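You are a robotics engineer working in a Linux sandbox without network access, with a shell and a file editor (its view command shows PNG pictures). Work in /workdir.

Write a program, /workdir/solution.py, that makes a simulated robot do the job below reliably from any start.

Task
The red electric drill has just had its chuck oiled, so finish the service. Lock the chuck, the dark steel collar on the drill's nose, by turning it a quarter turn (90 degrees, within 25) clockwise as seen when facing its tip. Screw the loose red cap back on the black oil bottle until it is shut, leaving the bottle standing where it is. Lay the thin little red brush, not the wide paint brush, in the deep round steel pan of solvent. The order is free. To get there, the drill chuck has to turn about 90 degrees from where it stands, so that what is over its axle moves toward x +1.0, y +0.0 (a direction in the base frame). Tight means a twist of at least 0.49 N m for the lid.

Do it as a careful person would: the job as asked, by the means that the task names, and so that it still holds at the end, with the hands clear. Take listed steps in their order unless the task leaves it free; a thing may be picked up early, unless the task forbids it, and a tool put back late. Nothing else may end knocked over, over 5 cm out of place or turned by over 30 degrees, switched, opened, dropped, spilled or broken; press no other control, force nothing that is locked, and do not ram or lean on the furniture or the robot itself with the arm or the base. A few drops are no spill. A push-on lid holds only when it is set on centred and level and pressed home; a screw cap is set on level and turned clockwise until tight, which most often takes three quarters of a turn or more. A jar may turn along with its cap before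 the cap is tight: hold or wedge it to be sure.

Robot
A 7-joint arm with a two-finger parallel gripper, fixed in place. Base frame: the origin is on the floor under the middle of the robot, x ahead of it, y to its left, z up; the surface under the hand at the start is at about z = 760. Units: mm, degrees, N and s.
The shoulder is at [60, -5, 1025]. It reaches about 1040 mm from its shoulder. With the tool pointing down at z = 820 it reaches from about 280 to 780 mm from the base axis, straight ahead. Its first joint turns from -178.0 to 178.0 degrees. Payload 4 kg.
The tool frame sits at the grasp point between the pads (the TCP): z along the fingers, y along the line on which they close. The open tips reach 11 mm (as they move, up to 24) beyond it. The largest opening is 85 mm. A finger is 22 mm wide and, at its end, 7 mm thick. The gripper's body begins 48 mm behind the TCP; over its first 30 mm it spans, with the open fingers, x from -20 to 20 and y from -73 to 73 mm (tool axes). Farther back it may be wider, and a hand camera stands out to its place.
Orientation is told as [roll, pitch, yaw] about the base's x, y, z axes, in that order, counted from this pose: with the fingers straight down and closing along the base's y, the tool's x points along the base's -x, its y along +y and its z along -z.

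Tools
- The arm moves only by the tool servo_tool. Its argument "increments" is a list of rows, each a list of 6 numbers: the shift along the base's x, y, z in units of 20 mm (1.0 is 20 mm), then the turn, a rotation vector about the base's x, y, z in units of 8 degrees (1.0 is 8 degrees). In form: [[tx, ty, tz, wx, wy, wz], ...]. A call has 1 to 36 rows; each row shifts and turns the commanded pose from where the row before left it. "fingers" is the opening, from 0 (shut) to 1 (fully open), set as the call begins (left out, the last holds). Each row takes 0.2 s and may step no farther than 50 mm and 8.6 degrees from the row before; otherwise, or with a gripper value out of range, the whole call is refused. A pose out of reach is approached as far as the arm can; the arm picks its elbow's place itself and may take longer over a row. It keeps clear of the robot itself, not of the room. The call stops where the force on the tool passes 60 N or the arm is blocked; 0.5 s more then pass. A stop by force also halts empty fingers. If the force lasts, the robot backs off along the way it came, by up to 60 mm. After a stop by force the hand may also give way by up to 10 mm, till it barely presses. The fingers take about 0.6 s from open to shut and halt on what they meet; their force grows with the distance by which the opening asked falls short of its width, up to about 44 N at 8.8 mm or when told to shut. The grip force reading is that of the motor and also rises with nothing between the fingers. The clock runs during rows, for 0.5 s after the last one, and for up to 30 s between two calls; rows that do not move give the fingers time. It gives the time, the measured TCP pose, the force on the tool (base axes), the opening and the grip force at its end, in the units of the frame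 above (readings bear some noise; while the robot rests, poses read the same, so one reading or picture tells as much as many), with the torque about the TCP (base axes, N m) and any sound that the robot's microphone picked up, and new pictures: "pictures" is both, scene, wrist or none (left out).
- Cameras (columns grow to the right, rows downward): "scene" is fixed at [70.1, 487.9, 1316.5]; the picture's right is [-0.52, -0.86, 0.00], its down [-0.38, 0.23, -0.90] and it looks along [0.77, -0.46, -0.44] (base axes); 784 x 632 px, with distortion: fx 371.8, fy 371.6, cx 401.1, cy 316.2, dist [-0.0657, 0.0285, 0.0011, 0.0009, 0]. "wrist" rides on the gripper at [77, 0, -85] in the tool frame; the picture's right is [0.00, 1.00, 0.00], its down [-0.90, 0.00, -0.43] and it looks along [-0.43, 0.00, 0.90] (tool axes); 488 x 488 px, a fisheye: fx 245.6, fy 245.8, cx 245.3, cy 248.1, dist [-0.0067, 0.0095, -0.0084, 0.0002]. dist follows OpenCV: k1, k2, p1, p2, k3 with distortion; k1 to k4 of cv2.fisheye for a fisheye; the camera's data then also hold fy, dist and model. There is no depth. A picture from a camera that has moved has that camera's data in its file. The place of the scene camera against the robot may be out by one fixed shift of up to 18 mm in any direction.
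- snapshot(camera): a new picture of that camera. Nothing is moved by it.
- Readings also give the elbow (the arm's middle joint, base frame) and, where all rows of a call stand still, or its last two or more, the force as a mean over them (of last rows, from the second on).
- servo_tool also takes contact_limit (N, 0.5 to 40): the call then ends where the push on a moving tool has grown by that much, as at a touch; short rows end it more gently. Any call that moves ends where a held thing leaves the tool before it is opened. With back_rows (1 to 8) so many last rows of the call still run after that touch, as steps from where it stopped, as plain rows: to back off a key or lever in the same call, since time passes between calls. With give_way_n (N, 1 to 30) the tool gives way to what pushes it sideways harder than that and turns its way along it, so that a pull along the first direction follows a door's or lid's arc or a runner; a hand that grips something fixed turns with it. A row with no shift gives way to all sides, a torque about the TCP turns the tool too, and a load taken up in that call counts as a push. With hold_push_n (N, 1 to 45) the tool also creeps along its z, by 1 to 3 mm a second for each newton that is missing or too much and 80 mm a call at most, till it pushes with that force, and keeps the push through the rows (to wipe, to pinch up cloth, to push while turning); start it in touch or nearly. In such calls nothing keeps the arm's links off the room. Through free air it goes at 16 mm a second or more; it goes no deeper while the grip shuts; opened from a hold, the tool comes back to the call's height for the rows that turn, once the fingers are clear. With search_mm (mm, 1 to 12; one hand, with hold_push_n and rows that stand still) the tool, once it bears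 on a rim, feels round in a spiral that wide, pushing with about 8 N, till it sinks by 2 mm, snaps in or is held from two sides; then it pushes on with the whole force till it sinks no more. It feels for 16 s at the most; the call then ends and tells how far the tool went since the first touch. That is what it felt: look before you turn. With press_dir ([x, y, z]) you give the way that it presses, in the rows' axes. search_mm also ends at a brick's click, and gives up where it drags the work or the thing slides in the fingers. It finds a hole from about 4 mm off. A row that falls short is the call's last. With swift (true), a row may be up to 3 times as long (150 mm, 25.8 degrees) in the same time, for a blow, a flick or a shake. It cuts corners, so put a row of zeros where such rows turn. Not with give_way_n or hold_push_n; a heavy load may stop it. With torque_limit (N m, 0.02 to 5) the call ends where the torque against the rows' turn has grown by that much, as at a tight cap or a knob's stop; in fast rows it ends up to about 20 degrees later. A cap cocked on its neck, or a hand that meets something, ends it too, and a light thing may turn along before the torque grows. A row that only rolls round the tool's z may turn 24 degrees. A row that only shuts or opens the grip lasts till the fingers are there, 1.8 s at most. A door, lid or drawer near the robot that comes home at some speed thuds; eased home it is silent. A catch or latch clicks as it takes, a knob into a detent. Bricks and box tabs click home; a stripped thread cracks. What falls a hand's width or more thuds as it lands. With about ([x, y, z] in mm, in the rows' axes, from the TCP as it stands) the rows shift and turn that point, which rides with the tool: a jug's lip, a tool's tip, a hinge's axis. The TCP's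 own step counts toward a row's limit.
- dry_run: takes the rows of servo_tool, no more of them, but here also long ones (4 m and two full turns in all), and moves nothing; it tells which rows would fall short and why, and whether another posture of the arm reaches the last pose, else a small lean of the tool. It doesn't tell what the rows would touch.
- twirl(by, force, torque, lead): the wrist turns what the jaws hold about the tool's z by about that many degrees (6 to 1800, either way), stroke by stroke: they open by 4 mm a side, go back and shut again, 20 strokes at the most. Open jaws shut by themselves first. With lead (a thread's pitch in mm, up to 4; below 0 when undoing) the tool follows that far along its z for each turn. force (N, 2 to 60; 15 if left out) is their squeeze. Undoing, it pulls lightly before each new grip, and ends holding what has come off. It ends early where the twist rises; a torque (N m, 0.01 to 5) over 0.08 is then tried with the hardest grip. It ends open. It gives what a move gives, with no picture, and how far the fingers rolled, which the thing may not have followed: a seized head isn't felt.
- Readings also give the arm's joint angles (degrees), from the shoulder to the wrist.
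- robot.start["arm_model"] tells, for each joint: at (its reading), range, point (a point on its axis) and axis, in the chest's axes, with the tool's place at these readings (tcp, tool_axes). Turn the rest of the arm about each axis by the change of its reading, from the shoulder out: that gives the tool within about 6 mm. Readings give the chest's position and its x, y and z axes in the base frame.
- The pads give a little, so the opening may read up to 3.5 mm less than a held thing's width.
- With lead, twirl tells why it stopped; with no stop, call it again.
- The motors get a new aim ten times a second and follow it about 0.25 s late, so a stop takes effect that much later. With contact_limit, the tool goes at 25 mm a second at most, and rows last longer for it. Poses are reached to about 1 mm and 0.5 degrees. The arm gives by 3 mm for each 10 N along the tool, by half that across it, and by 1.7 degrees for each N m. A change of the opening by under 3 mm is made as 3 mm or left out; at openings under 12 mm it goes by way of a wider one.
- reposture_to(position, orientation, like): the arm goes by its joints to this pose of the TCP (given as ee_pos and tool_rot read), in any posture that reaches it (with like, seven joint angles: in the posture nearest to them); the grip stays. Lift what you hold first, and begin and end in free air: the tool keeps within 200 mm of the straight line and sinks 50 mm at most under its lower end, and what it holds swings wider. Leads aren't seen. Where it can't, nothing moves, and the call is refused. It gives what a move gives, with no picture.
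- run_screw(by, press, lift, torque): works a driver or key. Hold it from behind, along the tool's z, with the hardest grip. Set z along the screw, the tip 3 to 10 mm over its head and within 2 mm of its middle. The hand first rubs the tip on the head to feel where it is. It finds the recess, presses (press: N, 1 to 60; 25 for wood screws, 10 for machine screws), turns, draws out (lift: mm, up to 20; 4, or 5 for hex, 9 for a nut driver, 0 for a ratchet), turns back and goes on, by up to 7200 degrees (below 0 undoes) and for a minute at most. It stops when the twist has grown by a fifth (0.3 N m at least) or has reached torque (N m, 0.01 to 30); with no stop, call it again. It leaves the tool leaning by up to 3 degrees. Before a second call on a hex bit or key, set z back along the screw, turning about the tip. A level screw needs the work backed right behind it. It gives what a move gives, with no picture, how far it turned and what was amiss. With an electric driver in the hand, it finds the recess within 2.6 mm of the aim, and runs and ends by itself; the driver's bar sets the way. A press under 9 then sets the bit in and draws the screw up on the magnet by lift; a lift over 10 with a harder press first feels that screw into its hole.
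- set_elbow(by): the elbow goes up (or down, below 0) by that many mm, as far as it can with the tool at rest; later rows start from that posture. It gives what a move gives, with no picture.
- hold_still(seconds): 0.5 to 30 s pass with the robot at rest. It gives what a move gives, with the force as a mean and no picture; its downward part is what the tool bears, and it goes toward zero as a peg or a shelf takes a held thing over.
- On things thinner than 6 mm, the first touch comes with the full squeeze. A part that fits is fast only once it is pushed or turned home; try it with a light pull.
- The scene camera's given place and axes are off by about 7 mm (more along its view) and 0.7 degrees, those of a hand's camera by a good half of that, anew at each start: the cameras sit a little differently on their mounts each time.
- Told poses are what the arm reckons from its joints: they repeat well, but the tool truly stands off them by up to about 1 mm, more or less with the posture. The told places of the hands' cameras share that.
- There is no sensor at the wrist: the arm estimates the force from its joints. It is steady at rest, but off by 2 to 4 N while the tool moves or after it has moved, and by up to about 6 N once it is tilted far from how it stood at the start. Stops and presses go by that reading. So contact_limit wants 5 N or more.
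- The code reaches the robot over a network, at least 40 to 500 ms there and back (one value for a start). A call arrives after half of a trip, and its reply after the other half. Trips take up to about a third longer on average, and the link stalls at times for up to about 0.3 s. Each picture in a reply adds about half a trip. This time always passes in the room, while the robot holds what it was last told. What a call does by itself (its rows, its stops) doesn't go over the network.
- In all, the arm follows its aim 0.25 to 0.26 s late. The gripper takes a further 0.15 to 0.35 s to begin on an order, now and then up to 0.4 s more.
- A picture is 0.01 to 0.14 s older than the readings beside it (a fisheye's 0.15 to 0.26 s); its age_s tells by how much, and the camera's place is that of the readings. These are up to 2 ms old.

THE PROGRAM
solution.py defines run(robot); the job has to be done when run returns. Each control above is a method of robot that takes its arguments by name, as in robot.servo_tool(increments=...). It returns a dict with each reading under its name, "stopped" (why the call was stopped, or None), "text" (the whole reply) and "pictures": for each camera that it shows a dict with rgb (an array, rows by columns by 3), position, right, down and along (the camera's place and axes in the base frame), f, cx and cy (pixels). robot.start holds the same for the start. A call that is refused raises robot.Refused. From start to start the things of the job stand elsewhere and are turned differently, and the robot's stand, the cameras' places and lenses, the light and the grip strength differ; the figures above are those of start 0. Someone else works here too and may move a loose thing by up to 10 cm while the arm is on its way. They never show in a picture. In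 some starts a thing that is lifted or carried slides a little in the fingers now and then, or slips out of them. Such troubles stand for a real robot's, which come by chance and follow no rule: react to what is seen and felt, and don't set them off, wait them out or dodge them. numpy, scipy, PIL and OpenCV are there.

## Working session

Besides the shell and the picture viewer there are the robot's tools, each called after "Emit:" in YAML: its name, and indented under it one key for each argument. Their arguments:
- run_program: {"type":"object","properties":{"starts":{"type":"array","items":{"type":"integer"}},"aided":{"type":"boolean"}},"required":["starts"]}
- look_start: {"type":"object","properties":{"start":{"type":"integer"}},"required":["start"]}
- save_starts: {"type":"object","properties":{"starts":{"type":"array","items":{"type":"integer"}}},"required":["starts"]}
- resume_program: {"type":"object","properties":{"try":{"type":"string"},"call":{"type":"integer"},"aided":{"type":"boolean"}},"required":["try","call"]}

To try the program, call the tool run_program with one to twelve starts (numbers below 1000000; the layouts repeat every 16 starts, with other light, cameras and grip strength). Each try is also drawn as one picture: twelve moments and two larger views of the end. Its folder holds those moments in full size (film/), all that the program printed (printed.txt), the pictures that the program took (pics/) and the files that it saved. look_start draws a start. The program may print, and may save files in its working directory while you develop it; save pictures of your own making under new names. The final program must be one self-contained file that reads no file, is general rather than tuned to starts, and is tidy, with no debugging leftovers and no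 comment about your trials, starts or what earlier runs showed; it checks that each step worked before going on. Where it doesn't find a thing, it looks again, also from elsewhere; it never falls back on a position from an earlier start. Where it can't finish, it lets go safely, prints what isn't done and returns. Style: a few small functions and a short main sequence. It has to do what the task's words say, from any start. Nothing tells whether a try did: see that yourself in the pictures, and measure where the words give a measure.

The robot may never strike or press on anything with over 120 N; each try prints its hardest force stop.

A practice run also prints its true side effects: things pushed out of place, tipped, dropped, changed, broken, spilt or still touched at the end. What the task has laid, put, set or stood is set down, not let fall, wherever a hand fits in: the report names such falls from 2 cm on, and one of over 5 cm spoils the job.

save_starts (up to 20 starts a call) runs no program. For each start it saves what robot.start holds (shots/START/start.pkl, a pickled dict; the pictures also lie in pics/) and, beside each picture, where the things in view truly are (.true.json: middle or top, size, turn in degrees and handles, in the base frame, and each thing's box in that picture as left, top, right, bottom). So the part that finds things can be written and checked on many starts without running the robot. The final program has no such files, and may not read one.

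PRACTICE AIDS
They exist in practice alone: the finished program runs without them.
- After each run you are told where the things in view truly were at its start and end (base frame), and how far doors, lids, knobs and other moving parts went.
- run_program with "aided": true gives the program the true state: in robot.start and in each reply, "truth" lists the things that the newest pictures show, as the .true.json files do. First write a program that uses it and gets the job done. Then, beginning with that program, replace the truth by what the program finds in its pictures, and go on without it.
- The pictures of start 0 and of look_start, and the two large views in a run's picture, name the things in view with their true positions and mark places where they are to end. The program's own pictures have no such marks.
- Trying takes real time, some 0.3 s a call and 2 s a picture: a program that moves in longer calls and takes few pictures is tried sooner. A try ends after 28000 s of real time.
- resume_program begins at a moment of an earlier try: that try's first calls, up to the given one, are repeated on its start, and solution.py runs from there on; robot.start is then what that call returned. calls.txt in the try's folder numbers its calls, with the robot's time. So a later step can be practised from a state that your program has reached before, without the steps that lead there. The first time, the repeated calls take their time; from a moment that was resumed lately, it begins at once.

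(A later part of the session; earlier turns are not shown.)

```bash
cd /workdir && for r in 1 2 3; do echo "=== $r"; dev/lg 027_start$r 190 | awk '/# dropped/{p=1} p' | grep -v ' pic \|locate [cpb][har][unu].* 6' | head -16; done; for r in 4 7 8 13; do echo "=== $r"; dev/lg 027_start$r 190 | awk '/# dropped/{p=1} p' | grep "dropped\|brush grip\|TROUBLE\|clear away\|short"; done; echo; grep -h "short\b" runs/027*/log.txt | grep -v TROUBLE | head -20; grep -h stroke runs/027*/log.txt; grep -B3 -A4 "left the tool" runs/027_start4/log.txt | cut -c1-200 | head -12; grep "locate cap" runs/027_start4/log.txt | head -5
```

```text
=== 1
 115.7 # dropped [('motor oil bottle', [615.0, 203.0, 871.0], -27.0, 0), ('small grease brush', [403.0, 273.0, 765.0], -178.0, 0), ('lid', [612.0, 210.0, 987.0], -139.0, 32)]
 115.7 TROUBLE dropped
 149.8 locate bottle 6 [615.3 204.3 152.3] 0.86 0.35
 149.8 locate cap 6 [542.8 548.   -0.7] 0.46 0.21
 180.1 locate bottle 4 [615.2 204.  152.5] 0.79 0.39
 180.1 top True [613.8 207.8 970.6] 0.22
 200.7 locate bottle 4 [615.3 203.8 152.4] 0.79 0.39
 200.7 top True [613.7 207.5 970.3] 0.22
 221.2 locate bottle 4 [615.2 204.1 152.5] 0.79 0.39
 221.2 top True [613.6 207.5 970. ] 0.22
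 221.2 TROUBLE the bottle's top is not seen clearly
 254.9 locate bottle 6 [615.3 204.3 152.2] 0.86 0.35
 254.9 locate cap 6 [543. 548.   0.] 0.44 0.21
 285.5 locate bottle 4 [615.1 204.  152.6] 0.79 0.39
 285.5 top True [613.6 207.9 970.5] 0.22
 306.0 locate bottle 4 [615.1 204.1 152.8] 0.79 0.39
=== 2
 117.0 # dropped [('motor oil bottle', [570.0, 171.0, 871.0], -113.0, 0), ('small grease brush', [423.0, 207.0, 765.0], 77.0, 0)]
 117.0 TROUBLE dropped
 149.8 locate bottle 6 [570.5 170.7  67.1] 0.7 0.43
 149.8 locate cap 6 [492.6 494.5  -2.3] 0.54 0.23
 180.1 locate bottle 4 [570.6 170.1  67.9] 0.8 0.48
 180.1 top False [570.5 170.4 972.9] 0.57
 192.6 locate cap 1 [483.9 490.3   1.9] 0.4 0.18
 192.6 TROUBLE the cap is not where it was
 237.1 locate bottle 6 [570.4 170.9  67.2] 0.7 0.44
 237.1 locate cap 6 [492.5 494.5  -0.9] 0.53 0.23
 267.2 locate bottle 4 [570.7 170.2  67.9] 0.79 0.47
 267.2 top False [570.6 170.2 972.7] 0.54
 278.7 locate cap 1 [483.9 490.2   1.3] 0.4 0.19
 278.7 TROUBLE the cap is not where it was
 323.5 locate bottle 6 [570.4 170.7  66.8] 0.7 0.44
 323.5 locate cap 6 [ 4.924e+02  4.945e+02 -1.000e-01] 0.52 0.23
=== 3
 105.2 # dropped [('motor oil bottle', [602.0, 206.0, 871.0], 85.0, 0), ('small grease brush', [626.0, 49.0, 765.0], -168.0, 0), ('lid', [606.0, 208.0, 987.0], -126.0, 21)]
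 105.2 TROUBLE dropped
 134.2 locate bottle 6 [601.3 207.4  84.9] 0.87 0.39
 134.2 locate cap 6 [ 5.409e+02  4.960e+02 -1.000e-01] 0.47 0.22
 161.6 locate bottle 4 [601.5 206.6  85. ] 0.72 0.4
 161.6 top True [605.2 208.2 974.7] 0.4
 180.0 locate bottle 4 [601.6 206.4  85.2] 0.72 0.4
 180.0 top True [605.4 208.1 975.2] 0.4
 198.2 locate bottle 4 [601.4 206.5  85.2] 0.72 0.41
 198.2 top True [605.3 208.2 975.1] 0.41
 198.2 TROUBLE the bottle's top is not seen clearly
 228.1 locate bottle 6 [601.2 207.4  84.9] 0.86 0.38
 228.1 locate cap 6 [5.408e+02 4.963e+02 1.000e-01] 0.47 0.22
 255.3 locate bottle 4 [601.5 206.5  85.1] 0.72 0.41
 255.3 top True [605.3 208.2 974.8] 0.41
 273.7 locate bottle 4 [601.5 206.5  85. ] 0.73 0.4
=== 4
 504.4 # dropped [('motor oil bottle', [637.0, 148.0, 871.0], -72.0, 0), ('small grease brush', [647.0, 60.0, 765.0], -148.0, 0), ('lid', [637.0, 148.0, 976.0], 71.0, 0)]
 504.4 TROUBLE dropped
 563.7 brush grip [722.3 107.8 783.2] 213 (-88, 0) [-19, -24, -21, -24, -19, -14, -105, -28]
 563.7 TROUBLE there is no room for the hand at the brush
 623.2 brush grip [703.1  95.6 783.2] 212 (-65, 0) [-20, -24, -21, -24, -19, -14, -105, -28]
 623.2 TROUBLE there is no room for the hand at the brush
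 682.2 brush grip [648.5  60.7 783.2] 212 (0, 0) [-20, -24, -21, -24, -19, -13, -106, -28]
 682.2 TROUBLE there is no room for the hand at the brush
 741.9 brush grip [623.   44.6 783.2] 212 (30, 0) [-20, -25, -21, -25, -18, -14, -105, -28]
 741.9 TROUBLE there is no room for the hand at the brush
 800.8 brush grip [685.8  84.6 783.2] 212 (-45, 0) [-19, -24, -21, -24, -19, -14, -105, -28]
 800.8 TROUBLE there is no room for the hand at the brush
=== 7
 386.1 # dropped [('motor oil bottle', [664.0, 203.0, 871.0], -174.0, 0), ('small grease brush', [440.0, -60.0, 765.0], 90.0, 0), ('lid', [664.0, 203.0, 976.0], 24.0, 0)]
 386.1 TROUBLE dropped
 436.7 brush grip [ 438.2 -160.3  786.3] 90 (-88, -30) [-21, -21, -21, -21, -16, -10, 11, -8]
 447.7 TROUBLE the fingers closed to 0 mm and not on the brush
 507.6 brush grip [439.8   5.5 786.3] 89 (55, 30) [-21, -21, -21, -21, -16, -10, 11, -8]
 520.6 clear away [440. 266. 788.] 86
 530.1 TROUBLE the brush lay awkwardly and has been moved
 592.4 brush grip [439.7 199.5 783.9] 90 (0, 0) [75, 55, 99, 41, 28, 42, 13, 85]
=== 8
 401.0 # dropped [('motor oil bottle', [635.0, 193.0, 871.0], 163.0, 0), ('small grease brush', [620.0, 147.0, 765.0], -22.0, 0), ('lid', [635.0, 193.0, 976.0], -25.0, 0)]
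 401.0 TROUBLE dropped
 461.5 brush grip [527.1 185.2 785.4] 338 (-88, -30) [-29, -28, -28, -26, -23, -18, 20, -59]
 478.0 TROUBLE the fingers closed to 0 mm and not on the brush
 531.5 brush grip [526.8 185.4 785.4] 338 (-88, -30) [-29, -28, -28, -27, -23, -18, 20, -59]
 548.1 TROUBLE the fingers closed to 0 mm and not on the brush
 601.3 brush grip [537.5 181.  783. ] 338 (-88, 0) [-29, -28, -28, -27, -23, -18, 20, -59]
 601.3 TROUBLE there is no room for the hand at the brush
 659.1 brush grip [558.5 172.5 783. ] 338 (-65, 0) [-29, -28, -29, -26, -20, -18, 20, -59]
 659.1 TROUBLE there is no room for the hand at the brush
 717.6 brush grip [527.  185.6 785.4] 338 (-88, -30) [-28, -28, -29, -26, -24, -18, 20, -59]
 734.1 TROUBLE the fingers closed to 0 mm and not on the brush
=== 13
 399.2 # dropped [('motor oil bottle', [614.0, 218.0, 871.0], 30.0, 0), ('small grease brush', [552.0, 38.0, 765.0], 46.0, 0), ('lid', [614.0, 218.0, 976.0], -27.0, 0)]
 399.2 TROUBLE dropped
 456.8 brush grip [481.3 -32.6 785.9] 46 (-88, -30) [-21, -21, -21, -21, -16, -10, 9, -4]
 468.9 TROUBLE the fingers closed to 0 mm and not on the brush
 532.5 brush grip [535.9  99.6 783.5] 45 (0, 0) [13, 13, -8, 13, 13, 16, 29, -29]

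 696.9 stroke 0 -30 30 78
 317.0 stroke 0 -30 30 62
 602.0 stroke 0 -30 45 44
 625.2 stroke 8 -30 30 21
 416.4 stroke 0 -35 30 68
 313.6 stroke 0 -35 45 93
 323.0 stroke 0 -30 30 92
 499.6 stroke 0 -35 18 115
  92.1   [48] 1  p [470.0, 329.9, 785.6] [0.3, -0.3, -6.3] F [0.6, -0.4, 0.2] Tz -0.1 w 39.2 g 30.5 j7 124.0  
  92.1   [49] pic 11 bottle[638, 149, 871]/-73.0 lid[471, 330, 771]/-90.0 chuck[700, 331, 793]/-0.0 brush[429, 183, 765]/-133.0 pan[661, -99, 798]/159.0
  92.1 in hand [-2.1  1.4 24.9] 0.54
  95.8   [50] 17  p [548.8, 250.5, 1035.5] [0.1, 0.1, -16.0] F [0.4, 0.2, -1.1] Tz -0.03 w 0.0 g 23.8 j7 131.5 stopped in row 12: the held thing left the tool; the commanded pose is 
  95.8 TROUBLE a move was cut short: stopped in row 12: the held thing left the tool; the commanded pose is now the measured one
  97.1   [51] 1 {'fingers': 0.16} p [548.9, 250.2, 1035.7] [0.1, 0.1, -16.0] F [1.1, -1.3, -0.2] Tz -0.08 w 14.0 g 0.0 j7 131.5  
  98.3   [52] 2  p [548.8, 250.6, 1100.2] [0.2, 0.1, -16.0] F [0.7, -0.3, -0.4] Tz -0.12 w 14.0 g 0.1 j7 132.2  
 100.3   [53] 0 {'position': [520, 120, np.float64(1100.1889398257458)], 'orientation': [0, 0, -15], 'like': [15, 25, 0, 65, 0, 90, 150]} p [519.7, 119.8, 1100.1] [-0.1, -0.2, -15.1] F [0.6, -0.5, -0.
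 101.8   [54] 3  p [519.8, 120.0, 1099.9] [0.0, 0.2, -15.1] F [-0.4, -2.2, -1.0] Tz -0.13 w 14.0 g 0.1 j7 149.8  
  28.3 locate cap 6 [ 4.700e+02  3.303e+02 -3.000e-01] 0.89 0.55
  71.2 locate cap 1 [470.5 329.8   0.7] 0.77 0.56
 126.3 locate cap 6 [ 5.248e+02  2.786e+02 -4.000e-01] 0.9 0.5
 165.7 locate cap 1 [524.4 278.    0.7] 0.77 0.5
 541.2 locate cap 6 [592.1 495.6   2.1] 0.46 0.26
```

```bash
cd /workdir; ls; ls dev; cat dev/build.sh; wc -l dev/*.py
```

```text
__pycache__
dev
pics
runs
shots
solution.py
start0
arm.py
att.py
att2.py
audit.py
base.py
bench.py
bench_bottle.py
build.sh
cal.pkl
cam.py
camera.py
collect.py
dabs.py
data.py
debug.py
e1.py
e2.py
e3.py
e4.py
e5.py
ends.py
final_v1.py
final_v2.py
final_v3.py
find.py
fit.py
head.py
inhand.py
lg
mont.py
mounts.pkl
mounts.py
neck.py
overhead.py
pantest.py
pv.py
rep.py
sheet.py
slides.py
t1.py
tasks.py
thread.py
v3src
x1.py
x2.py
x3.py
x4.py
x5.py
x6.py
x7.py
x8.py
#!/bin/bash
# build.sh [final]
cd /workdir/dev
cat head.py arm.py camera.py fit.py find.py bench.py tasks.py > /tmp/all.py
if [ "$1" = final ]; then grep -v '^\s*LOG(' /tmp/all.py > ../solution.py; else cat /tmp/all.py debug.py $EXTRA > ../solution.py; fi
python3 -m py_compile ../solution.py && wc -l ../solution.py
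    65 dev/arm.py
    22 dev/att.py
    18 dev/att2.py
    55 dev/audit.py
    70 dev/base.py
   187 dev/bench.py
    15 dev/bench_bottle.py
    36 dev/cam.py
   139 dev/camera.py
    35 dev/collect.py
    17 dev/dabs.py
    26 dev/data.py
    35 dev/debug.py
    36 dev/e1.py
    19 dev/e2.py
     6 dev/e3.py
    25 dev/e4.py
    41 dev/e5.py
    13 dev/ends.py
   955 dev/final_v1.py
   957 dev/final_v2.py
   961 dev/final_v3.py
   115 dev/find.py
    67 dev/fit.py
   137 dev/head.py
    21 dev/inhand.py
    10 dev/mont.py
    12 dev/mounts.py
    22 dev/neck.py
    19 dev/overhead.py
    17 dev/pantest.py
    21 dev/pv.py
    16 dev/rep.py
    11 dev/sheet.py
    12 dev/slides.py
    17 dev/t1.py
   392 dev/tasks.py
    18 dev/thread.py
    23 dev/x1.py
    25 dev/x2.py
     1 dev/x3.py
    33 dev/x4.py
    21 dev/x5.py
    19 dev/x6.py
    23 dev/x7.py
    37 dev/x8.py
  4822 total
```

```bash
cd /workdir/dev; cat head.py arm.py camera.py
```

```text
"""Finish the drill service: cap on the oil bottle, chuck locked, brush into the solvent.

Units are mm, degrees, N and N m, in the robot's base frame. Everything is found
with the wrist camera, whose mounting is first calibrated on the grain of the bench.
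"""
from collections import namedtuple
from contextlib import suppress

import cv2
import numpy as np
from scipy.optimize import differential_evolution, least_squares, minimize
from scipy.spatial.transform import Rotation

UP = np.array([0.0, 0.0, 1.0])
TOOL_DOWN = np.diag([-1.0, 1.0, -1.0])
SHOULDER = np.array([60.0, 0.0, 1025.0])
WRIST_BACK = 310.0          # from the TCP back to the wrist joint
WRIST_REACH = 722.0         # from the shoulder to the wrist joint, elbow still bent
WRIST_NEAR = 250.0          # and with the elbow folded
FULL_OPENING = 85.0
BENCH_Z = 760.0             # first guess, measured anew at each start
TRAVEL = 275.0              # TCP height over the bench that clears the bottle
LOW_TRAVEL = 130.0          # and one that clears everything else
WORK_AREA = (230, -520), (900, 700)
SPARE_SPOTS = [(x, y) for x in (440, 480, 520) for y in range(-350, 351, 25)]

HOME = (480, -60, 1130), -100     # TCP and yaw, clear of everything

# Poses for looking over the bench: TCP (its height counted from the bench), yaw and lean.
SURVEY = [((520, 120, 340), -15, (0, 0, 0)), ((480, 30, 340), -90, (25, 0, 0)),
          ((440, 330, 370), -140, (0, 0, 0)), ((460, 100, 380), -175, (0, -22, 0)),
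          ((480, -160, 370), -200, (0, 0, 0)), ((520, 220, 340), -270, (-20, 0, 0))]

CAP_RADIUS, CAP_HEIGHT = 19.6, 22.0
CAP_OPENING = 62.0
CAP_HOLD = 25.5             # from the TCP down to the rim of a cap that is held
NECK_RADIUS, NECK_HEIGHT = 16.6, 211.0
CAP_SEAT = 208.0            # height of the cap's rim when it sits on the neck
NECK_DEPTH = 18.0           # how far the cap sinks from the mouth to that seat
DABS = 56                   # tries at setting the cap on the neck before it is gripped afresh
SCREW_PUSH, SCREW_TORQUE = 26.0, 0.8
DRAGS = 5                   # strokes at the full twist after which the cap counts as tight
PAN_RADIUS, PAN_HEIGHT = 118.0, 76.0
BRUSH_HALF, BRUSH_OPENING = 101.0, 32.0

# Grips on the brush, best first: how far from its middle, and leaning by how much, towards its head.
BRUSH_GRIPS = [(0, 0), (-25, 0), (30, 0), (-45, 0), (-65, 0)]
BRUSH_END_GRIPS = [(-88, 0), (-88, -30), (55, 30)]      # only good for getting it out of a corner

CHUCK_HEIGHT = 33.0
CHUCK_OPENING = 52.0


class Trouble(Exception):
    """A step did not work out; it may be tried again after a fresh look."""


# ---------------------------------------------------------------- geometry

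def turn(rotvec):
    return Rotation.from_rotvec(rotvec, degrees=True).as_matrix()


def heading(angle):
    return np.array([np.cos(np.radians(angle)), np.sin(np.radians(angle)), 0.0])


def bearing(v):
    return float(np.degrees(np.arctan2(v[1], v[0])))


def wrap(angle, period=360.0):
    return (angle + period / 2) % period - period / 2


def at(xy, z):
    return np.array([xy[0], xy[1], z], float)


class Pose:
    """A tool pose: turned by yaw from pointing down, then leant by a rotation vector."""

    def __init__(self, p, yaw, lean=(0.0, 0.0, 0.0)):
        self.p, self.yaw, self.lean = np.array(p, float), float(yaw), np.array(lean, float)
        self.R = turn(self.lean) @ turn(UP * self.yaw) @ TOOL_DOWN

    @staticmethod
    def of(p, R, yaw_hint):
        """The pose with these tool axes; of its equal yaws, the one nearest to the hint."""
        axis = np.cross(R[:, 2], UP)
        lean = axis / max(np.linalg.norm(axis), 1e-9) * np.degrees(np.arccos(min(-R[2, 2], 1.0)))
        return Pose(p, yaw_hint + wrap(bearing(-(turn(-lean) @ R)[:, 0]) - yaw_hint), lean)

    def turned(self, rotvec, about):
        return Pose.of(about + turn(rotvec) @ (self.p - about), turn(rotvec) @ self.R, self.yaw + rotvec[2])

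    def moved(self, shift):
        return Pose(self.p + shift, self.yaw, self.lean)

    def backed(self, distance):
        return self.moved(-self.R[:, 2] * distance)

    def towards(self, other, part):
        return Pose(self.p + (other.p - self.p) * part, self.yaw + (other.yaw - self.yaw) * part,
                    self.lean + (other.lean - self.lean) * part)

    def askew(self, other):
        return np.degrees(Rotation.from_matrix(self.R @ other.R.T).magnitude())

    def stretch(self):
        return np.linalg.norm(self.backed(WRIST_BACK).p - SHOULDER)

    def within_reach(self):
        """The same pose, leant towards the robot by as much as the arm's length requires."""
        pose, axis = self, heading(bearing(self.p - SHOULDER) - 90)
        for extra in range(1, 60):
            if pose.stretch() <= WRIST_REACH:
                break
            pose = Pose(self.p, self.yaw, self.lean + axis * extra)
        return pose


def middle_yaw(p):
    """The yaw at which the last joint is in the middle of its range."""
    return bearing(p - SHOULDER) - 180


def wrist_yaw(p, yaw):
    """The yaw equal to the given one that lies within the last joint's range at p."""
    return middle_yaw(p) + wrap(yaw - middle_yaw(p))


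def apart(a, b):
    """The level distance between two points."""
    return float(np.hypot(a[0] - b[0], a[1] - b[1]))


# ---------------------------------------------------------------- arm

class Arm:
    """The robot's controls in terms of absolute poses."""

    def __init__(self, robot):
        self.robot, self.shut = robot, False
        self.read(robot.start)

    def read(self, reply):
        self.reply = reply
        self.width = reply["width"]
        p = np.array(reply["ee_pos"], float)
        R = Rotation.from_euler("xyz", reply["tool_rot"], degrees=True).as_matrix() @ TOOL_DOWN
        self.pose = Pose.of(p, R, middle_yaw(p) + reply["joint angles"][6])
        return reply

    def servo(self, rows, **options):
        """Run rows of [shift in mm, turn in degrees]; tell why they were stopped, if they were."""
        rows = (np.array(rows, float) / [20, 20, 20, 8, 8, 8]).tolist()
        for first in range(0, len(rows), 36):
            reply = self.read(self.robot.servo_tool(increments=rows[first:first + 36], **options))
            if reply["stopped"]:
                return reply["stopped"]
        return None

    def rest(self, rows=1, **options):
        return self.servo(np.zeros((rows, 6)), **options)

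    def follow(self, *poses, step=35.0, **options):
        """Go through the poses in straight lines; tell why the move was stopped, if it was."""
        rows, last = [], self.pose
        for pose in poses:
            angle = abs(pose.yaw - last.yaw) + np.linalg.norm(pose.lean - last.lean)
            count = int(max(np.linalg.norm(pose.p - last.p) / step, angle / 8)) + 1
            way = [last.towards(pose, k / count) for k in range(count + 1)]
            rows += [np.r_[b.p - a.p, Rotation.from_matrix(b.R @ a.R.T).as_rotvec(degrees=True)]
                     for a, b in zip(way, way[1:])]
            last = pose
        return self.servo(rows, **options)

    def move(self, *poses, **options):
        stopped = self.follow(*poses, **options)
        if stopped:
            raise Trouble("a move was cut short: " + stopped)
        LOG("short", round(np.linalg.norm(self.pose.p - poses[-1].p), 1), round(self.pose.askew(poses[-1]), 1)) if np.linalg.norm(self.pose.p - poses[-1].p) > 3.5 or self.pose.askew(poses[-1]) > 2 else 0
        if np.linalg.norm(self.pose.p - poses[-1].p) > 12 or self.pose.askew(poses[-1]) > 8:
            raise Trouble("a pose is out of the arm's reach")

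    def settle(self, pose, within=0.5):
        """Take out what is left of the servo's error at a pose that is almost reached."""
        for _ in range(5):
            if np.linalg.norm(pose.p - self.pose.p) < within and self.pose.askew(pose) < 0.6 * within:
                return
            self.move(pose, step=10)

    def grip(self, opening):
        self.shut = opening == 0
        self.rest(fingers=min(opening / FULL_OPENING, 1.0))

    def picture(self, camera="wrist"):
        self.rest()
        return self.robot.snapshot(camera=camera)["pictures"][camera]


# ---------------------------------------------------------------- camera

def sample(image, uv):
    """Bilinear look-up of an image at an array of pixel positions."""
    flat = np.asarray(uv, np.float32).reshape(-1, uv.shape[-2], 2)
    values = cv2.remap(image, flat, None, cv2.INTER_LINEAR, borderMode=cv2.BORDER_CONSTANT)
    return values.reshape(uv.shape[:-1] + image.shape[2:])


class View:
    """A picture of the wrist camera, corrected for its mounting and for its tint, which the bench shows."""

    def __init__(self, picture, tool, opening, mount, tint):
        self.tool, self.opening = tool, opening
        self.focal = np.array([picture["f"], picture["fy"]])
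        self.centre = np.array([picture["cx"], picture["cy"]])
        self.dist = np.array(picture["dist"], float)
        axes = np.array([picture["right"], picture["down"], picture["along"]], float).T
        self.told = np.array(picture["position"], float), Rotation.from_matrix(axes).as_matrix()
        self.remount(mount)
        self.free = self.past_the_hand(picture["rgb"].shape)
        rgb = cv2.GaussianBlur(picture["rgb"].astype(np.float32), (0, 0), 0.6)
        grey = np.median(rgb[self.free > 0], axis=0)
        self.tint = grey / grey.mean() if tint is None else tint
        self.colour = rgb / (self.tint * grey.mean()).astype(np.float32)
        r, g, b = cv2.split(self.colour)
        self.light = np.log((r + g + b) / 3 + 0.08)
        self.red = (r - np.maximum(g, b)) / (r + 0.15)
        self.yellow = (np.minimum(r, g) - b) / (g + 0.15)

    def remount(self, mount):
        """Apply a shift and a turn, both in the camera's own axes, to its told pose."""
        eye, axes = self.told
        self.eye, self.axes = eye + axes @ mount[:3], axes @ turn(mount[3:6])

    def bend(self, angle):
        return 1 + np.polyval(self.dist[::-1], angle ** 2) * angle ** 2

    def project(self, points):
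        q = (points - self.eye) @ self.axes
        off = np.hypot(q[..., 0], q[..., 1]) + 1e-9
        angle = np.minimum(np.arctan2(off, q[..., 2]), 1.5)
        return q[..., :2] * (angle * self.bend(angle) / off)[..., None] * self.focal + self.centre

    def rays(self, uv):
        m = (uv - self.centre) / self.focal
        angle = off = np.hypot(m[..., 0], m[..., 1]) + 1e-9
        for _ in range(4):
            angle = off / self.bend(angle)
        return np.concatenate([m * (np.sin(angle) / off)[..., None], np.cos(angle)[..., None]], -1) @ self.axes.T

    def on_plane(self, uv, z):
        rays = self.rays(uv)
        return self.eye + rays * ((z - self.eye[2]) / rays[..., 2])[..., None]

    def past_the_hand(self, shape):
        """Mask of the pixels that show the room, and not the gripper or the lens's rim."""
        rays = self.rays(np.dstack(np.meshgrid(np.arange(shape[1]), np.arange(shape[0]))))
        in_lens = rays @ self.axes[:, 2] > np.cos(np.radians(61))
        eye, rays = (self.eye - self.tool.p) @ self.tool.R, rays @ self.tool.R
        front = eye + rays * ((14 - eye[0]) / np.minimum(rays[..., 0], -1e-6))[..., None]
        back = eye + rays * ((-14 - eye[0]) / np.minimum(rays[..., 0], -1e-6))[..., None]
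        beyond = front[..., 2] > finger_reach(self.opening) + 6
        between = (np.abs(back[..., 1]) < self.opening / 2 - 4) & (front[..., 2] > -26)
        return (in_lens & (beyond | between)).astype(np.float32)


def finger_reach(opening):
    """How far the finger tips reach beyond the TCP."""
    return 24 - 13 * (min(max(opening, 0), FULL_OPENING) / FULL_OPENING) ** 2.6


class Grid:
    """A level raster onto which pictures are mapped."""

    def __init__(self, low, high, cell, z):
        self.low, self.cell, self.z = np.array(low, float), cell, z
        x, y = np.meshgrid(np.arange(low[0], high[0], cell), np.arange(low[1], high[1], cell))
        self.points = np.dstack([x, y, np.full_like(x, z)]).astype(float)

    def map(self, view, image):
        return sample(image, view.project(self.points))

    def place(self, cells):
        xy = self.low + np.asarray(cells, float) * self.cell
        return np.concatenate([xy, np.full(xy.shape[:-1] + (1,), self.z)], -1)


def grain(view, grid):
    """The bench's grain as seen from straight above, and where it is seen well."""
    light = grid.map(view, view.light)
    steep = (view.eye[2] - grid.z) / np.linalg.norm(grid.points - view.eye, axis=2) > 0.6
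    plain = (grid.map(view, view.free) > 0.99) & steep & (grid.map(view, view.red) < 0.2) & (light > -0.9)
    detail = cv2.GaussianBlur(light, (0, 0), 1.0) - cv2.GaussianBlur(light, (0, 0), 5.0)
    return np.tanh(detail * 8), cv2.blur(plain.astype(np.float32), (31, 31)) > 0.97


def match_grain(first, second, search, half=14):
    """Pairs of cells at which two maps of the grain show the same spot."""
    both = (first[1] & second[1]).astype(np.uint8)
    edge = half + search
    both[:edge] = both[-edge:] = both[:, :edge] = both[:, -edge:] = 0
    corners = cv2.goodFeaturesToTrack(first[0], 90, 0.01, 14, mask=both, blockSize=15)
    pairs = []
    for x, y in ([] if corners is None else corners[:, 0].astype(int)):
        fit = cv2.matchTemplate(second[0][y - edge:y + edge + 1, x - edge:x + edge + 1],
                                first[0][y - half:y + half + 1, x - half:x + half + 1], cv2.TM_CCOEFF_NORMED)
        _, best, _, (i, j) = cv2.minMaxLoc(fit)
        if best > 0.6 and 0 < i < 2 * search and 0 < j < 2 * search:
            sub = [(a - c) / (2 * (a - 2 * b + c) - 1e-9) for a, b, c in (fit[j, i - 1:i + 2], fit[j - 1:j + 2, i])]
            pairs.append([[x, y], [x + i - search + sub[0], y + j - search + sub[1]]])
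    return np.reshape(pairs, (-1, 2, 2))


def calibrate(views, bench):
    """The camera's mounting error and the bench's height that make all views of the grain agree."""
    start = np.r_[np.zeros(6), bench]
    best, spread = start, np.array([3, 3, 7, 0.4, 0.4, 0.4, 20])
    for search in (16, 4):
        grid = Grid(WORK_AREA[0], WORK_AREA[1], 1.6, best[6])
        maps = [grain(view, grid) for view in views]
        ties = []
        for i, a in enumerate(views):
            for j, b in enumerate(views[:i]):
                spots = grid.place(match_grain(maps[i], maps[j], search))
                ties.append((a, a.project(spots[:, 0]), b, b.project(spots[:, 1])))

        def gaps(x):
            for view in views:
                view.remount(x)
            return np.vstack([a.on_plane(u, x[6]) - b.on_plane(v, x[6]) for a, u, b, v in ties])[:, :2]

        for scale in (4.0, 0.7):
            best = least_squares(lambda x: np.r_[gaps(x).ravel(), (x - start) / spread], best,
                                 loss="cauchy", f_scale=scale, x_scale=spread).x
        agreeing = int(np.sum(np.linalg.norm(gaps(best), axis=1) < 1.5))
    return best[:6], best[6], agreeing
```

```bash
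cd /workdir/dev; cat fit.py find.py
```

```text
# ---------------------------------------------------------------- fitting outlines

def rings(*sections, count=32):
    """Points on level sections, each given as (height, half length, half width, squareness)."""
    angle = np.linspace(0, 2 * np.pi, count, endpoint=False)
    c, s = np.cos(angle), np.sin(angle)
    return np.vstack([np.c_[a * np.sign(c) * np.abs(c) ** (2 / n), b * np.sign(s) * np.abs(s) ** (2 / n), 0 * c + z]
                      for z, a, b, n in sections])


def lathe(*profile):
    """Points on a round body along z, given as (height, radius) pairs."""
    return rings(*[(z, r, r, 2) for z, r in profile])


def placed(points, origin, yaw=0.0):
    c, s = np.cos(np.radians(yaw)), np.sin(np.radians(yaw))
    return points @ np.array([[c, s, 0], [-s, c, 0], [0, 0, 1]]) + origin


def edge_steps(view, image, points, gap, count=96):
    """How the image changes, going outwards, along the convex outline of some points, and where that is seen."""
    hull = cv2.convexHull(view.project(points).astype(np.float32))[:, 0]
    sides = np.roll(hull, -1, axis=0) - hull
    lengths = np.linalg.norm(sides, axis=1) + 1e-6
    ends = np.cumsum(lengths)
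    way = (np.arange(count) + 0.5) / count * ends[-1]
    k = np.searchsorted(ends, way)
    along = sides[k] / lengths[k, None]
    spots = hull[k] + along * (way - ends[k] + lengths[k])[:, None]
    outward = along[:, ::-1] * [1, -1]
    probes = spots + np.array([-gap, -gap / 2, gap / 2, gap])[:, None, None] * outward
    values = sample(image, probes)
    return (values[2] + values[3] - values[0] - values[1]) / 2, sample(view.free, probes).min(axis=0)


def darker_inside(view, points, gap):
    steps, seen = edge_steps(view, view.light, points, gap)
    return np.mean(np.tanh(steps * 1.5) * seen)


def light_edge(view, points, gap):
    steps, seen = edge_steps(view, view.light, points, gap)
    return np.mean(np.tanh(np.abs(steps) * 1.5) * seen)


def redder_inside(view, points, gap):
    steps, seen = edge_steps(view, view.red, points, gap)
    return np.mean(np.tanh(-steps * 2) * seen)


def any_edge(view, points, gap):
    light, seen = edge_steps(view, view.light, points, gap)
    yellow, _ = edge_steps(view, view.yellow, points, gap)
    return np.mean(np.tanh(2 * np.hypot(light, 1.5 * yellow)) * seen)


def best_fit(score, guess, doubt):
    """The parameters within some doubt of a guess with the best score(parameters, gap), and that score."""
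    guess, doubt = np.array(guess, float), np.array(doubt, float)
    x = differential_evolution(lambda y: -score(y, 4.0), list(zip(guess - doubt, guess + doubt)), popsize=12,
                               maxiter=25, tol=0.02, seed=0, polish=False).x
    result = minimize(lambda y: -score(y, 1.5), x, method="Nelder-Mead",
                      options=dict(initial_simplex=np.vstack([x, x + np.eye(len(x))]), xatol=0.05, fatol=1e-4))
    return result.x, -result.fun


# ---------------------------------------------------------------- finding things

def strip(x0, x1, y0, y1):
    return lambda x, y: (x0 <= x) & (x <= x1) & (y0 <= abs(y)) & (abs(y) <= y1)


def band(r0, r1):
    return lambda x, y: (r0 <= np.hypot(x, y)) & (np.hypot(x, y) <= r1)


def lying(points, height):
    """A round body laid on its side, with its axis along x."""
    return points[:, ::-1] + UP * height


Place = namedtuple("Place", "p yaw")

# pattern: (colour, height, region, weight) as seen from above, tried at each of the yaws
# doubt: how far off in x, y and yaw the pattern's match may be
# outlines: (kind of edge, points) for the exact fit
# least: the scores of pattern and outlines under which the thing counts as not found
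# solids: (from x, to x, half width, corner radius, height) to keep the hand away from
Kind = namedtuple("Kind", "name pattern yaws doubt outlines least solids")

CAP_SHAPE = lathe((0, CAP_RADIUS), (CAP_HEIGHT - 2, CAP_RADIUS), (CAP_HEIGHT, CAP_RADIUS - 2))
CAP_ON_SIDE = lying(CAP_SHAPE - UP * CAP_HEIGHT / 2, CAP_RADIUS)
BOTTLE_SHAPE = rings((0, 58, 27, 4.5), (152, 58, 27, 4.5), (NECK_HEIGHT, NECK_RADIUS, NECK_RADIUS, 2))
NECK_SHAPE = lathe((0, NECK_RADIUS))
BRUSH_HEAD = lying(lathe((60, 7), (BRUSH_HALF, 8)), 5)

CAP = Kind(
    "cap",
    [("red", 11, band(0, 16), 1), ("red", 11, band(32, 44), -3)],
    [0], (8, 8, 1), [(redder_inside, CAP_SHAPE)], (0.45, 0.17), [(-20, 20, 20, 20, CAP_HEIGHT)])
BRUSH = Kind(
    "brush",
    [("red", 5, strip(-60, 60, 0, 4), 1), ("red", 5, strip(-60, 60, 13, 22), -3)],
    range(0, 180, 6), (8, 8, 6), [(redder_inside, lying(lathe((-60, 5), (60, 5)), 5))], (0.25, 0.1),
    [(-BRUSH_HALF, BRUSH_HALF, 8, 0, 10)])
PAN = Kind(
    "pan",
    [("yellow", 31, band(0, 90), 1), ("yellow", 31, band(110, 135), -1)],
    [0], (20, 20, 1), [(any_edge, lathe((PAN_HEIGHT, PAN_RADIUS)))], (0.25, 0.18),
    [(-120, 120, 120, 120, PAN_HEIGHT)])
BOTTLE = Kind(
    "bottle",
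    [("dark", z, strip(-50, 50, 0, 22), 0.25) for z in (15, 80, 145)]
    + [("dark", 205, band(0, 16), 0.25), ("red", 220, band(0, 16), 0.4),
       ("dark", 145, band(85, 115), -0.5), ("yellow", 80, band(0, 30), -1)],
    range(0, 180, 15), (25, 25, 90), [(light_edge, BOTTLE_SHAPE)], (0.3, 0.17),
    [(-59, 59, 29, 18, 170), (-42, 42, 25, 20, 195), (-20, 20, 20, 20, 228)])
CHUCK = Kind(
    "chuck",
    [("red", 33, strip(50, 210, 0, 38), 1), ("red", 33, strip(-40, 34, 0, 60), -1),
     ("red", 33, strip(40, 105, 42, 65), -1), ("dark", 33, strip(-25, 38, 0, 13), 0.3)],
    range(0, 360, 8), (42, 42, 26),
    [(darker_inside, lying(lathe((-36, 3), (-17, 15.6), (-10, 18), (12, 17), (40, 21)), CHUCK_HEIGHT)),
     (redder_inside, lying(lathe((47, 27), (80, 30), (108, 38), (204, 38)), CHUCK_HEIGHT))],
    (0.45, 0.08), [(-36, 42, 20, 10, 52), (42, 100, 30, 0, 62), (100, 206, 42, 0, 67), (130, 200, 145, 0, 55)])
DRILL_BODY = CHUCK._replace(solids=CHUCK.solids[1:])
KINDS = [BOTTLE, CAP, CHUCK, PAN, BRUSH]


def besides(kind):
    return [other for other in KINDS if other is not kind]


def colour_map(views, grid, colour):
    """How much of a colour the views agree to see in each cell of a grid."""
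    total, weight = 0.0, 0.3
    for view in views:
        image = {"red": (view.red - 0.12) / 0.25, "yellow": (view.yellow - 0.04) / 0.1,
                 "dark": (-view.light - 0.3) / 0.5}[colour]
        uv = view.project(grid.points)
        steep = (view.eye[2] - grid.z) / np.linalg.norm(grid.points - view.eye, axis=2) > 0.3
        seen = sample(view.free, uv) * steep
        total, weight = total + sample(np.clip(image, 0, 1), uv) * seen, weight + seen
    return (total / weight).astype(np.float32)


def search(kind, views, floor, area, cell=3.0, span=72):
    """The score, x, y and yaw of the best match of a thing's colour pattern in an area."""
    low, high = np.array(area[0]) - cell * span, np.array(area[1]) + cell * span
    maps = {(colour, z): colour_map(views, Grid(low, high, cell, floor + z), colour)
            for colour, z, _, _ in kind.pattern}
    x, y = np.meshgrid(*[np.arange(-span, span + 1) * cell] * 2)
    best = []
    for yaw in kind.yaws:
        c, s, _ = heading(yaw)
        match = 0.0
        for colour, z, region, weight in kind.pattern:
            mask = region(c * x + s * y, c * y - s * x).astype(np.float32)
            match = match + weight * cv2.matchTemplate(maps[colour, z], mask, cv2.TM_CCORR) / mask.sum()
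        _, peak, _, cells = cv2.minMaxLoc(match)
        best.append((peak, *(np.array(area[0]) + np.array(cells) * cell), yaw))
    return max(best)


def outline_score(outlines, views, origin, yaw=0.0, gap=1.5):
    return np.mean([edge(view, placed(points, origin, yaw), gap) for view in views for edge, points in outlines])


def locate(kind, views, floor, area):
    """The place of a thing as some views show it, or None."""
    match, *guess = search(kind, views, floor, area)
    fit, score = best_fit(lambda q, gap: outline_score(kind.outlines, views, at(q, floor), q[2], gap),
                          guess, kind.doubt)
    LOG("locate", kind.name, len(views), np.round(fit, 1), round(match, 2), round(score, 2))
    return Place(at(fit, floor), fit[2]) if match > kind.least[0] and score > kind.least[1] else None


def around(p, radius):
    return p[:2] - radius, p[:2] + radius
```

```bash
cd /workdir/dev; cat bench.py
```

```text
# ---------------------------------------------------------------- the work bench

def hand_points(opening):
    """Points on the outside of the hand and the wrist, in the tool frame."""
    half = opening / 2
    knuckle = 63 + 10 * opening / FULL_OPENING
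    side = [(11, half + 8, finger_reach(opening)), (11, half + 14, -8), (20, half + 33, -32),
            (20, knuckle, -48), (20, knuckle, -78)]
    fingers = [np.linspace(a, b, 4) * [i, j, 1] for a, b in zip(side, side[1:]) for i in (-1, 0, 1) for j in (-1, 1)]
    cameras = [[x, y, z] for x in (-58, -35, 40, 60, 80, 103) for y in (-35, 0, 35) for z in (-66, -105)]
    module = [[87, y, z] for y in (-45, 0, 45) for z in (-123, -150)]
    return np.vstack(fingers + [cameras, module, lathe(*[(z, 45) for z in range(-300, -70, 22)])])


def distance_to(kind, place, points):
    """The least distance between some points and a thing."""
    x, y, z = placed(points - place.p, 0.0, -place.yaw).T
    gaps = []
    for x0, x1, half, corner, top in kind.solids:
        dx, dy = np.abs(x - (x0 + x1) / 2) - (x1 - x0) / 2 + corner, np.abs(y) - half + corner
        level = np.hypot(np.maximum(dx, 0), np.maximum(dy, 0)) + np.minimum(np.maximum(dx, dy), 0) - corner
        gaps.append(np.where((level > 0) & (z > top), np.hypot(level, z - top), np.maximum(level, z - top)))
    return np.min(gaps)


class Bench:
    """The arm, and what is known about the things before it."""

    def __init__(self, robot):
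        self.arm = Arm(robot)
        self.mount, self.tint, self.floor = None, None, BENCH_Z
        self.places = {}
        self.taken_at, self.load = None, None
        self.bottle_yaw, self.drags = None, 0
        self.chuck_angle = 0.0
        self.failed_grips = []

    def unfold(self):
        """Bring the arm into the posture, elbow up, in which the last joint has its whole range to offer."""
        (x, y, z), yaw, _ = SURVEY[0]
        here = self.arm.pose
        if here.p[2] < self.floor + z - 20:
            self.arm.move(Pose(at(here.p, self.floor + z), here.yaw, here.lean).within_reach())
        with suppress(self.arm.robot.Refused):
            self.arm.read(self.arm.robot.reposture_to(position=[x, y, self.floor + z], orientation=[0, 0, yaw],
                                                      like=[15, 25, 0, 65, 0, 90, 150]))

    def park(self):
        self.travel(Pose(*HOME))

    def view(self):
        picture = self.arm.picture()
        mount = np.zeros(6) if self.mount is None else self.mount
        view = View(picture, self.arm.pose, self.arm.width, mount, self.tint)
        self.tint = view.tint
        return view

    def clearance(self, poses, opening, kinds):
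        """The least distance between the hand, with its load, in some poses and the things of some kinds."""
        hand = np.vstack([hand_points(opening), self.load]) if self.taken_at else hand_points(opening)
        points = np.vstack([pose.p + hand @ pose.R.T for pose in poses])
        return min([distance_to(kind, self.places[kind.name], points) for kind in kinds if kind.name in self.places],
                   default=np.inf)

    def travel(self, goal):
        """Go up, across and down, as low as the bottle allows."""
        at_ends = self.clearance([self.arm.pose, goal], self.arm.width, [BOTTLE])
        for height, wanted in ((LOW_TRAVEL, np.clip(at_ends - 5, 10, 100)), (TRAVEL, 10), (TRAVEL + 45, 0)):
            a, b = (Pose(at(end.p, max(end.p[2], self.floor + height)), end.yaw, end.lean).within_reach()
                    for end in (self.arm.pose, goal))
            way = [a.towards(b, part) for part in np.linspace(0, 1, 25)]
            if BOTTLE.name in self.places and self.clearance(way, self.arm.width, [BOTTLE]) > wanted:
                break
        self.arm.move(a, b, goal.within_reach())

    def survey(self, shift=(0, 0)):
        """Look over the whole bench from several sides and note where the things are."""
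        self.unfold()
        views = []
        for (x, y, z), yaw, lean in SURVEY:
            self.travel(Pose((x + shift[0], y + shift[1], self.floor + z), yaw, lean))
            views.append(self.view())
        if self.mount is None:
            mount, floor, agreeing = calibrate(views, self.floor)
            LOG("calibrated", mount.round(1), round(floor, 1), agreeing)
            if agreeing < 100:
                return
            self.mount, self.floor = mount, floor
        found = {kind.name: locate(kind, views, self.floor, WORK_AREA) for kind in KINDS}
        self.places = {name: place for name, place in found.items() if place}

    def where(self, kind):
        """A thing's last known place; if there is none, search for it, also from other places."""
        for shift in ((0, 0), (-60, 140), (-40, -140)):
            if kind.name not in self.places:
                self.survey(shift)
        if kind.name not in self.places:
            raise Trouble(f"the {kind.name} is nowhere to be seen")
        return self.places[kind.name]

    def spot(self, kind, views):
        """Find a thing near its last known place in fresh views."""
        place = locate(kind, views, self.floor, around(self.places.pop(kind.name).p, 130))
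        if not place:
            raise Trouble(f"the {kind.name} is not where it was")
        self.places[kind.name] = place
        return place

    def look_at(self, kind, vantage):
        """Look at a thing from the pose that vantage gives for its place, until that place holds."""
        place = self.where(kind)
        for _ in range(4):
            pose = vantage(place)
            while self.clearance([pose.within_reach()], self.arm.width, [BOTTLE]) < 5:
                pose = pose.moved(UP * 30)
            self.travel(pose)
            view = self.view()
            expected, place = place, self.spot(kind, [view])
            if apart(place.p, expected.p) < 8:
                return place, view
        raise Trouble(f"the {kind.name} does not stay in one place")

    def room(self, poses, opening, kinds):
        """The hand's clearance in some poses; less than none if one is out of the arm's reach."""
        clearance = self.clearance(poses, opening, kinds)
        beyond = max(max(pose.stretch() - WRIST_REACH, WRIST_NEAR - pose.stretch()) for pose in poses)
        return min(clearance, 0) - beyond if beyond > 0 else clearance

    def roomiest(self, options, opening, kinds, plenty=30):
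        """Of some lists of poses, the one with most room, least strain on the wrist and the shortest way there."""
        def merit(poses):
            strain = max(abs(pose.yaw - middle_yaw(pose.p)) for pose in poses)
            way = abs(poses[0].yaw - self.arm.pose.yaw) + apart(poses[0].p, self.arm.pose.p)
            return min(self.room(poses, opening, kinds), plenty) - 2 * max(strain - 150, 0) - 0.02 * way
        return max(options, key=merit)

    def lower(self, pose, beyond=0.0):
        """Go down to a pose, or a little beyond it, as far as nothing is in the way; tell the height left."""
        for _ in range(2):
            self.arm.follow(pose.moved(-UP * beyond), step=3, contact_limit=6)
            left = self.arm.pose.p[2] - pose.p[2]
            if left < 4:
                break
            self.arm.move(self.arm.pose.moved(UP * 3))
        return left

    def reach_for(self, kind, pose, height, beyond=0.0):
        """Come down from some height to a grip on a thing, feeling for anything in the way."""
        if kind is not BOTTLE and self.room([pose], self.arm.width, [BOTTLE]) < 0:
            raise Trouble(f"there is no room for the hand at the {kind.name}")
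        self.travel(pose.moved(UP * height))
        if self.lower(pose, beyond) > 4:
            raise Trouble(f"something is in the way of the {kind.name}")

    def clasp(self, kind, width, within=3):
        self.arm.grip(0)
        if abs(self.arm.width - width) > within:
            raise Trouble(f"the fingers closed to {self.arm.width:.0f} mm and not on the {kind.name}")

    def carry(self, points):
        """Note that the hand has taken a thing, given by some points on it."""
        self.taken_at = self.arm.pose
        self.load = (points - self.arm.pose.p) @ self.arm.pose.R

    def let_go(self):
        """Set down what is carried where it was taken, open the fingers and back away."""
        arm = self.arm
        if self.taken_at and arm.width > 5:
            self.travel(self.taken_at.moved(UP * 30))
            self.lower(self.taken_at, beyond=5)
        self.taken_at = None
        if arm.shut:
            arm.grip(arm.width + 14)
        if arm.pose.p[2] < self.floor + TRAVEL:
            arm.follow(arm.pose.backed(25), arm.pose.backed(25).moved(UP * 25).within_reach())

    def clear_away(self, kind):
        """Set what is carried down where there is plenty of room, for the step to begin afresh."""
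        points = self.taken_at.p + self.load @ self.taken_at.R.T
        foot = at(points.mean(axis=0), points[:, 2].min())
        options = [[self.taken_at.moved(at(spot, self.floor) - foot)] for spot in SPARE_SPOTS]
        self.taken_at = self.roomiest(options, self.arm.width, besides(kind), plenty=100)[0]
        LOG("clear away", self.taken_at.p.round(), round(self.room([self.taken_at], self.arm.width, besides(kind))))
        self.let_go()
        raise Trouble(f"the {kind.name} lay awkwardly and has been moved")
```

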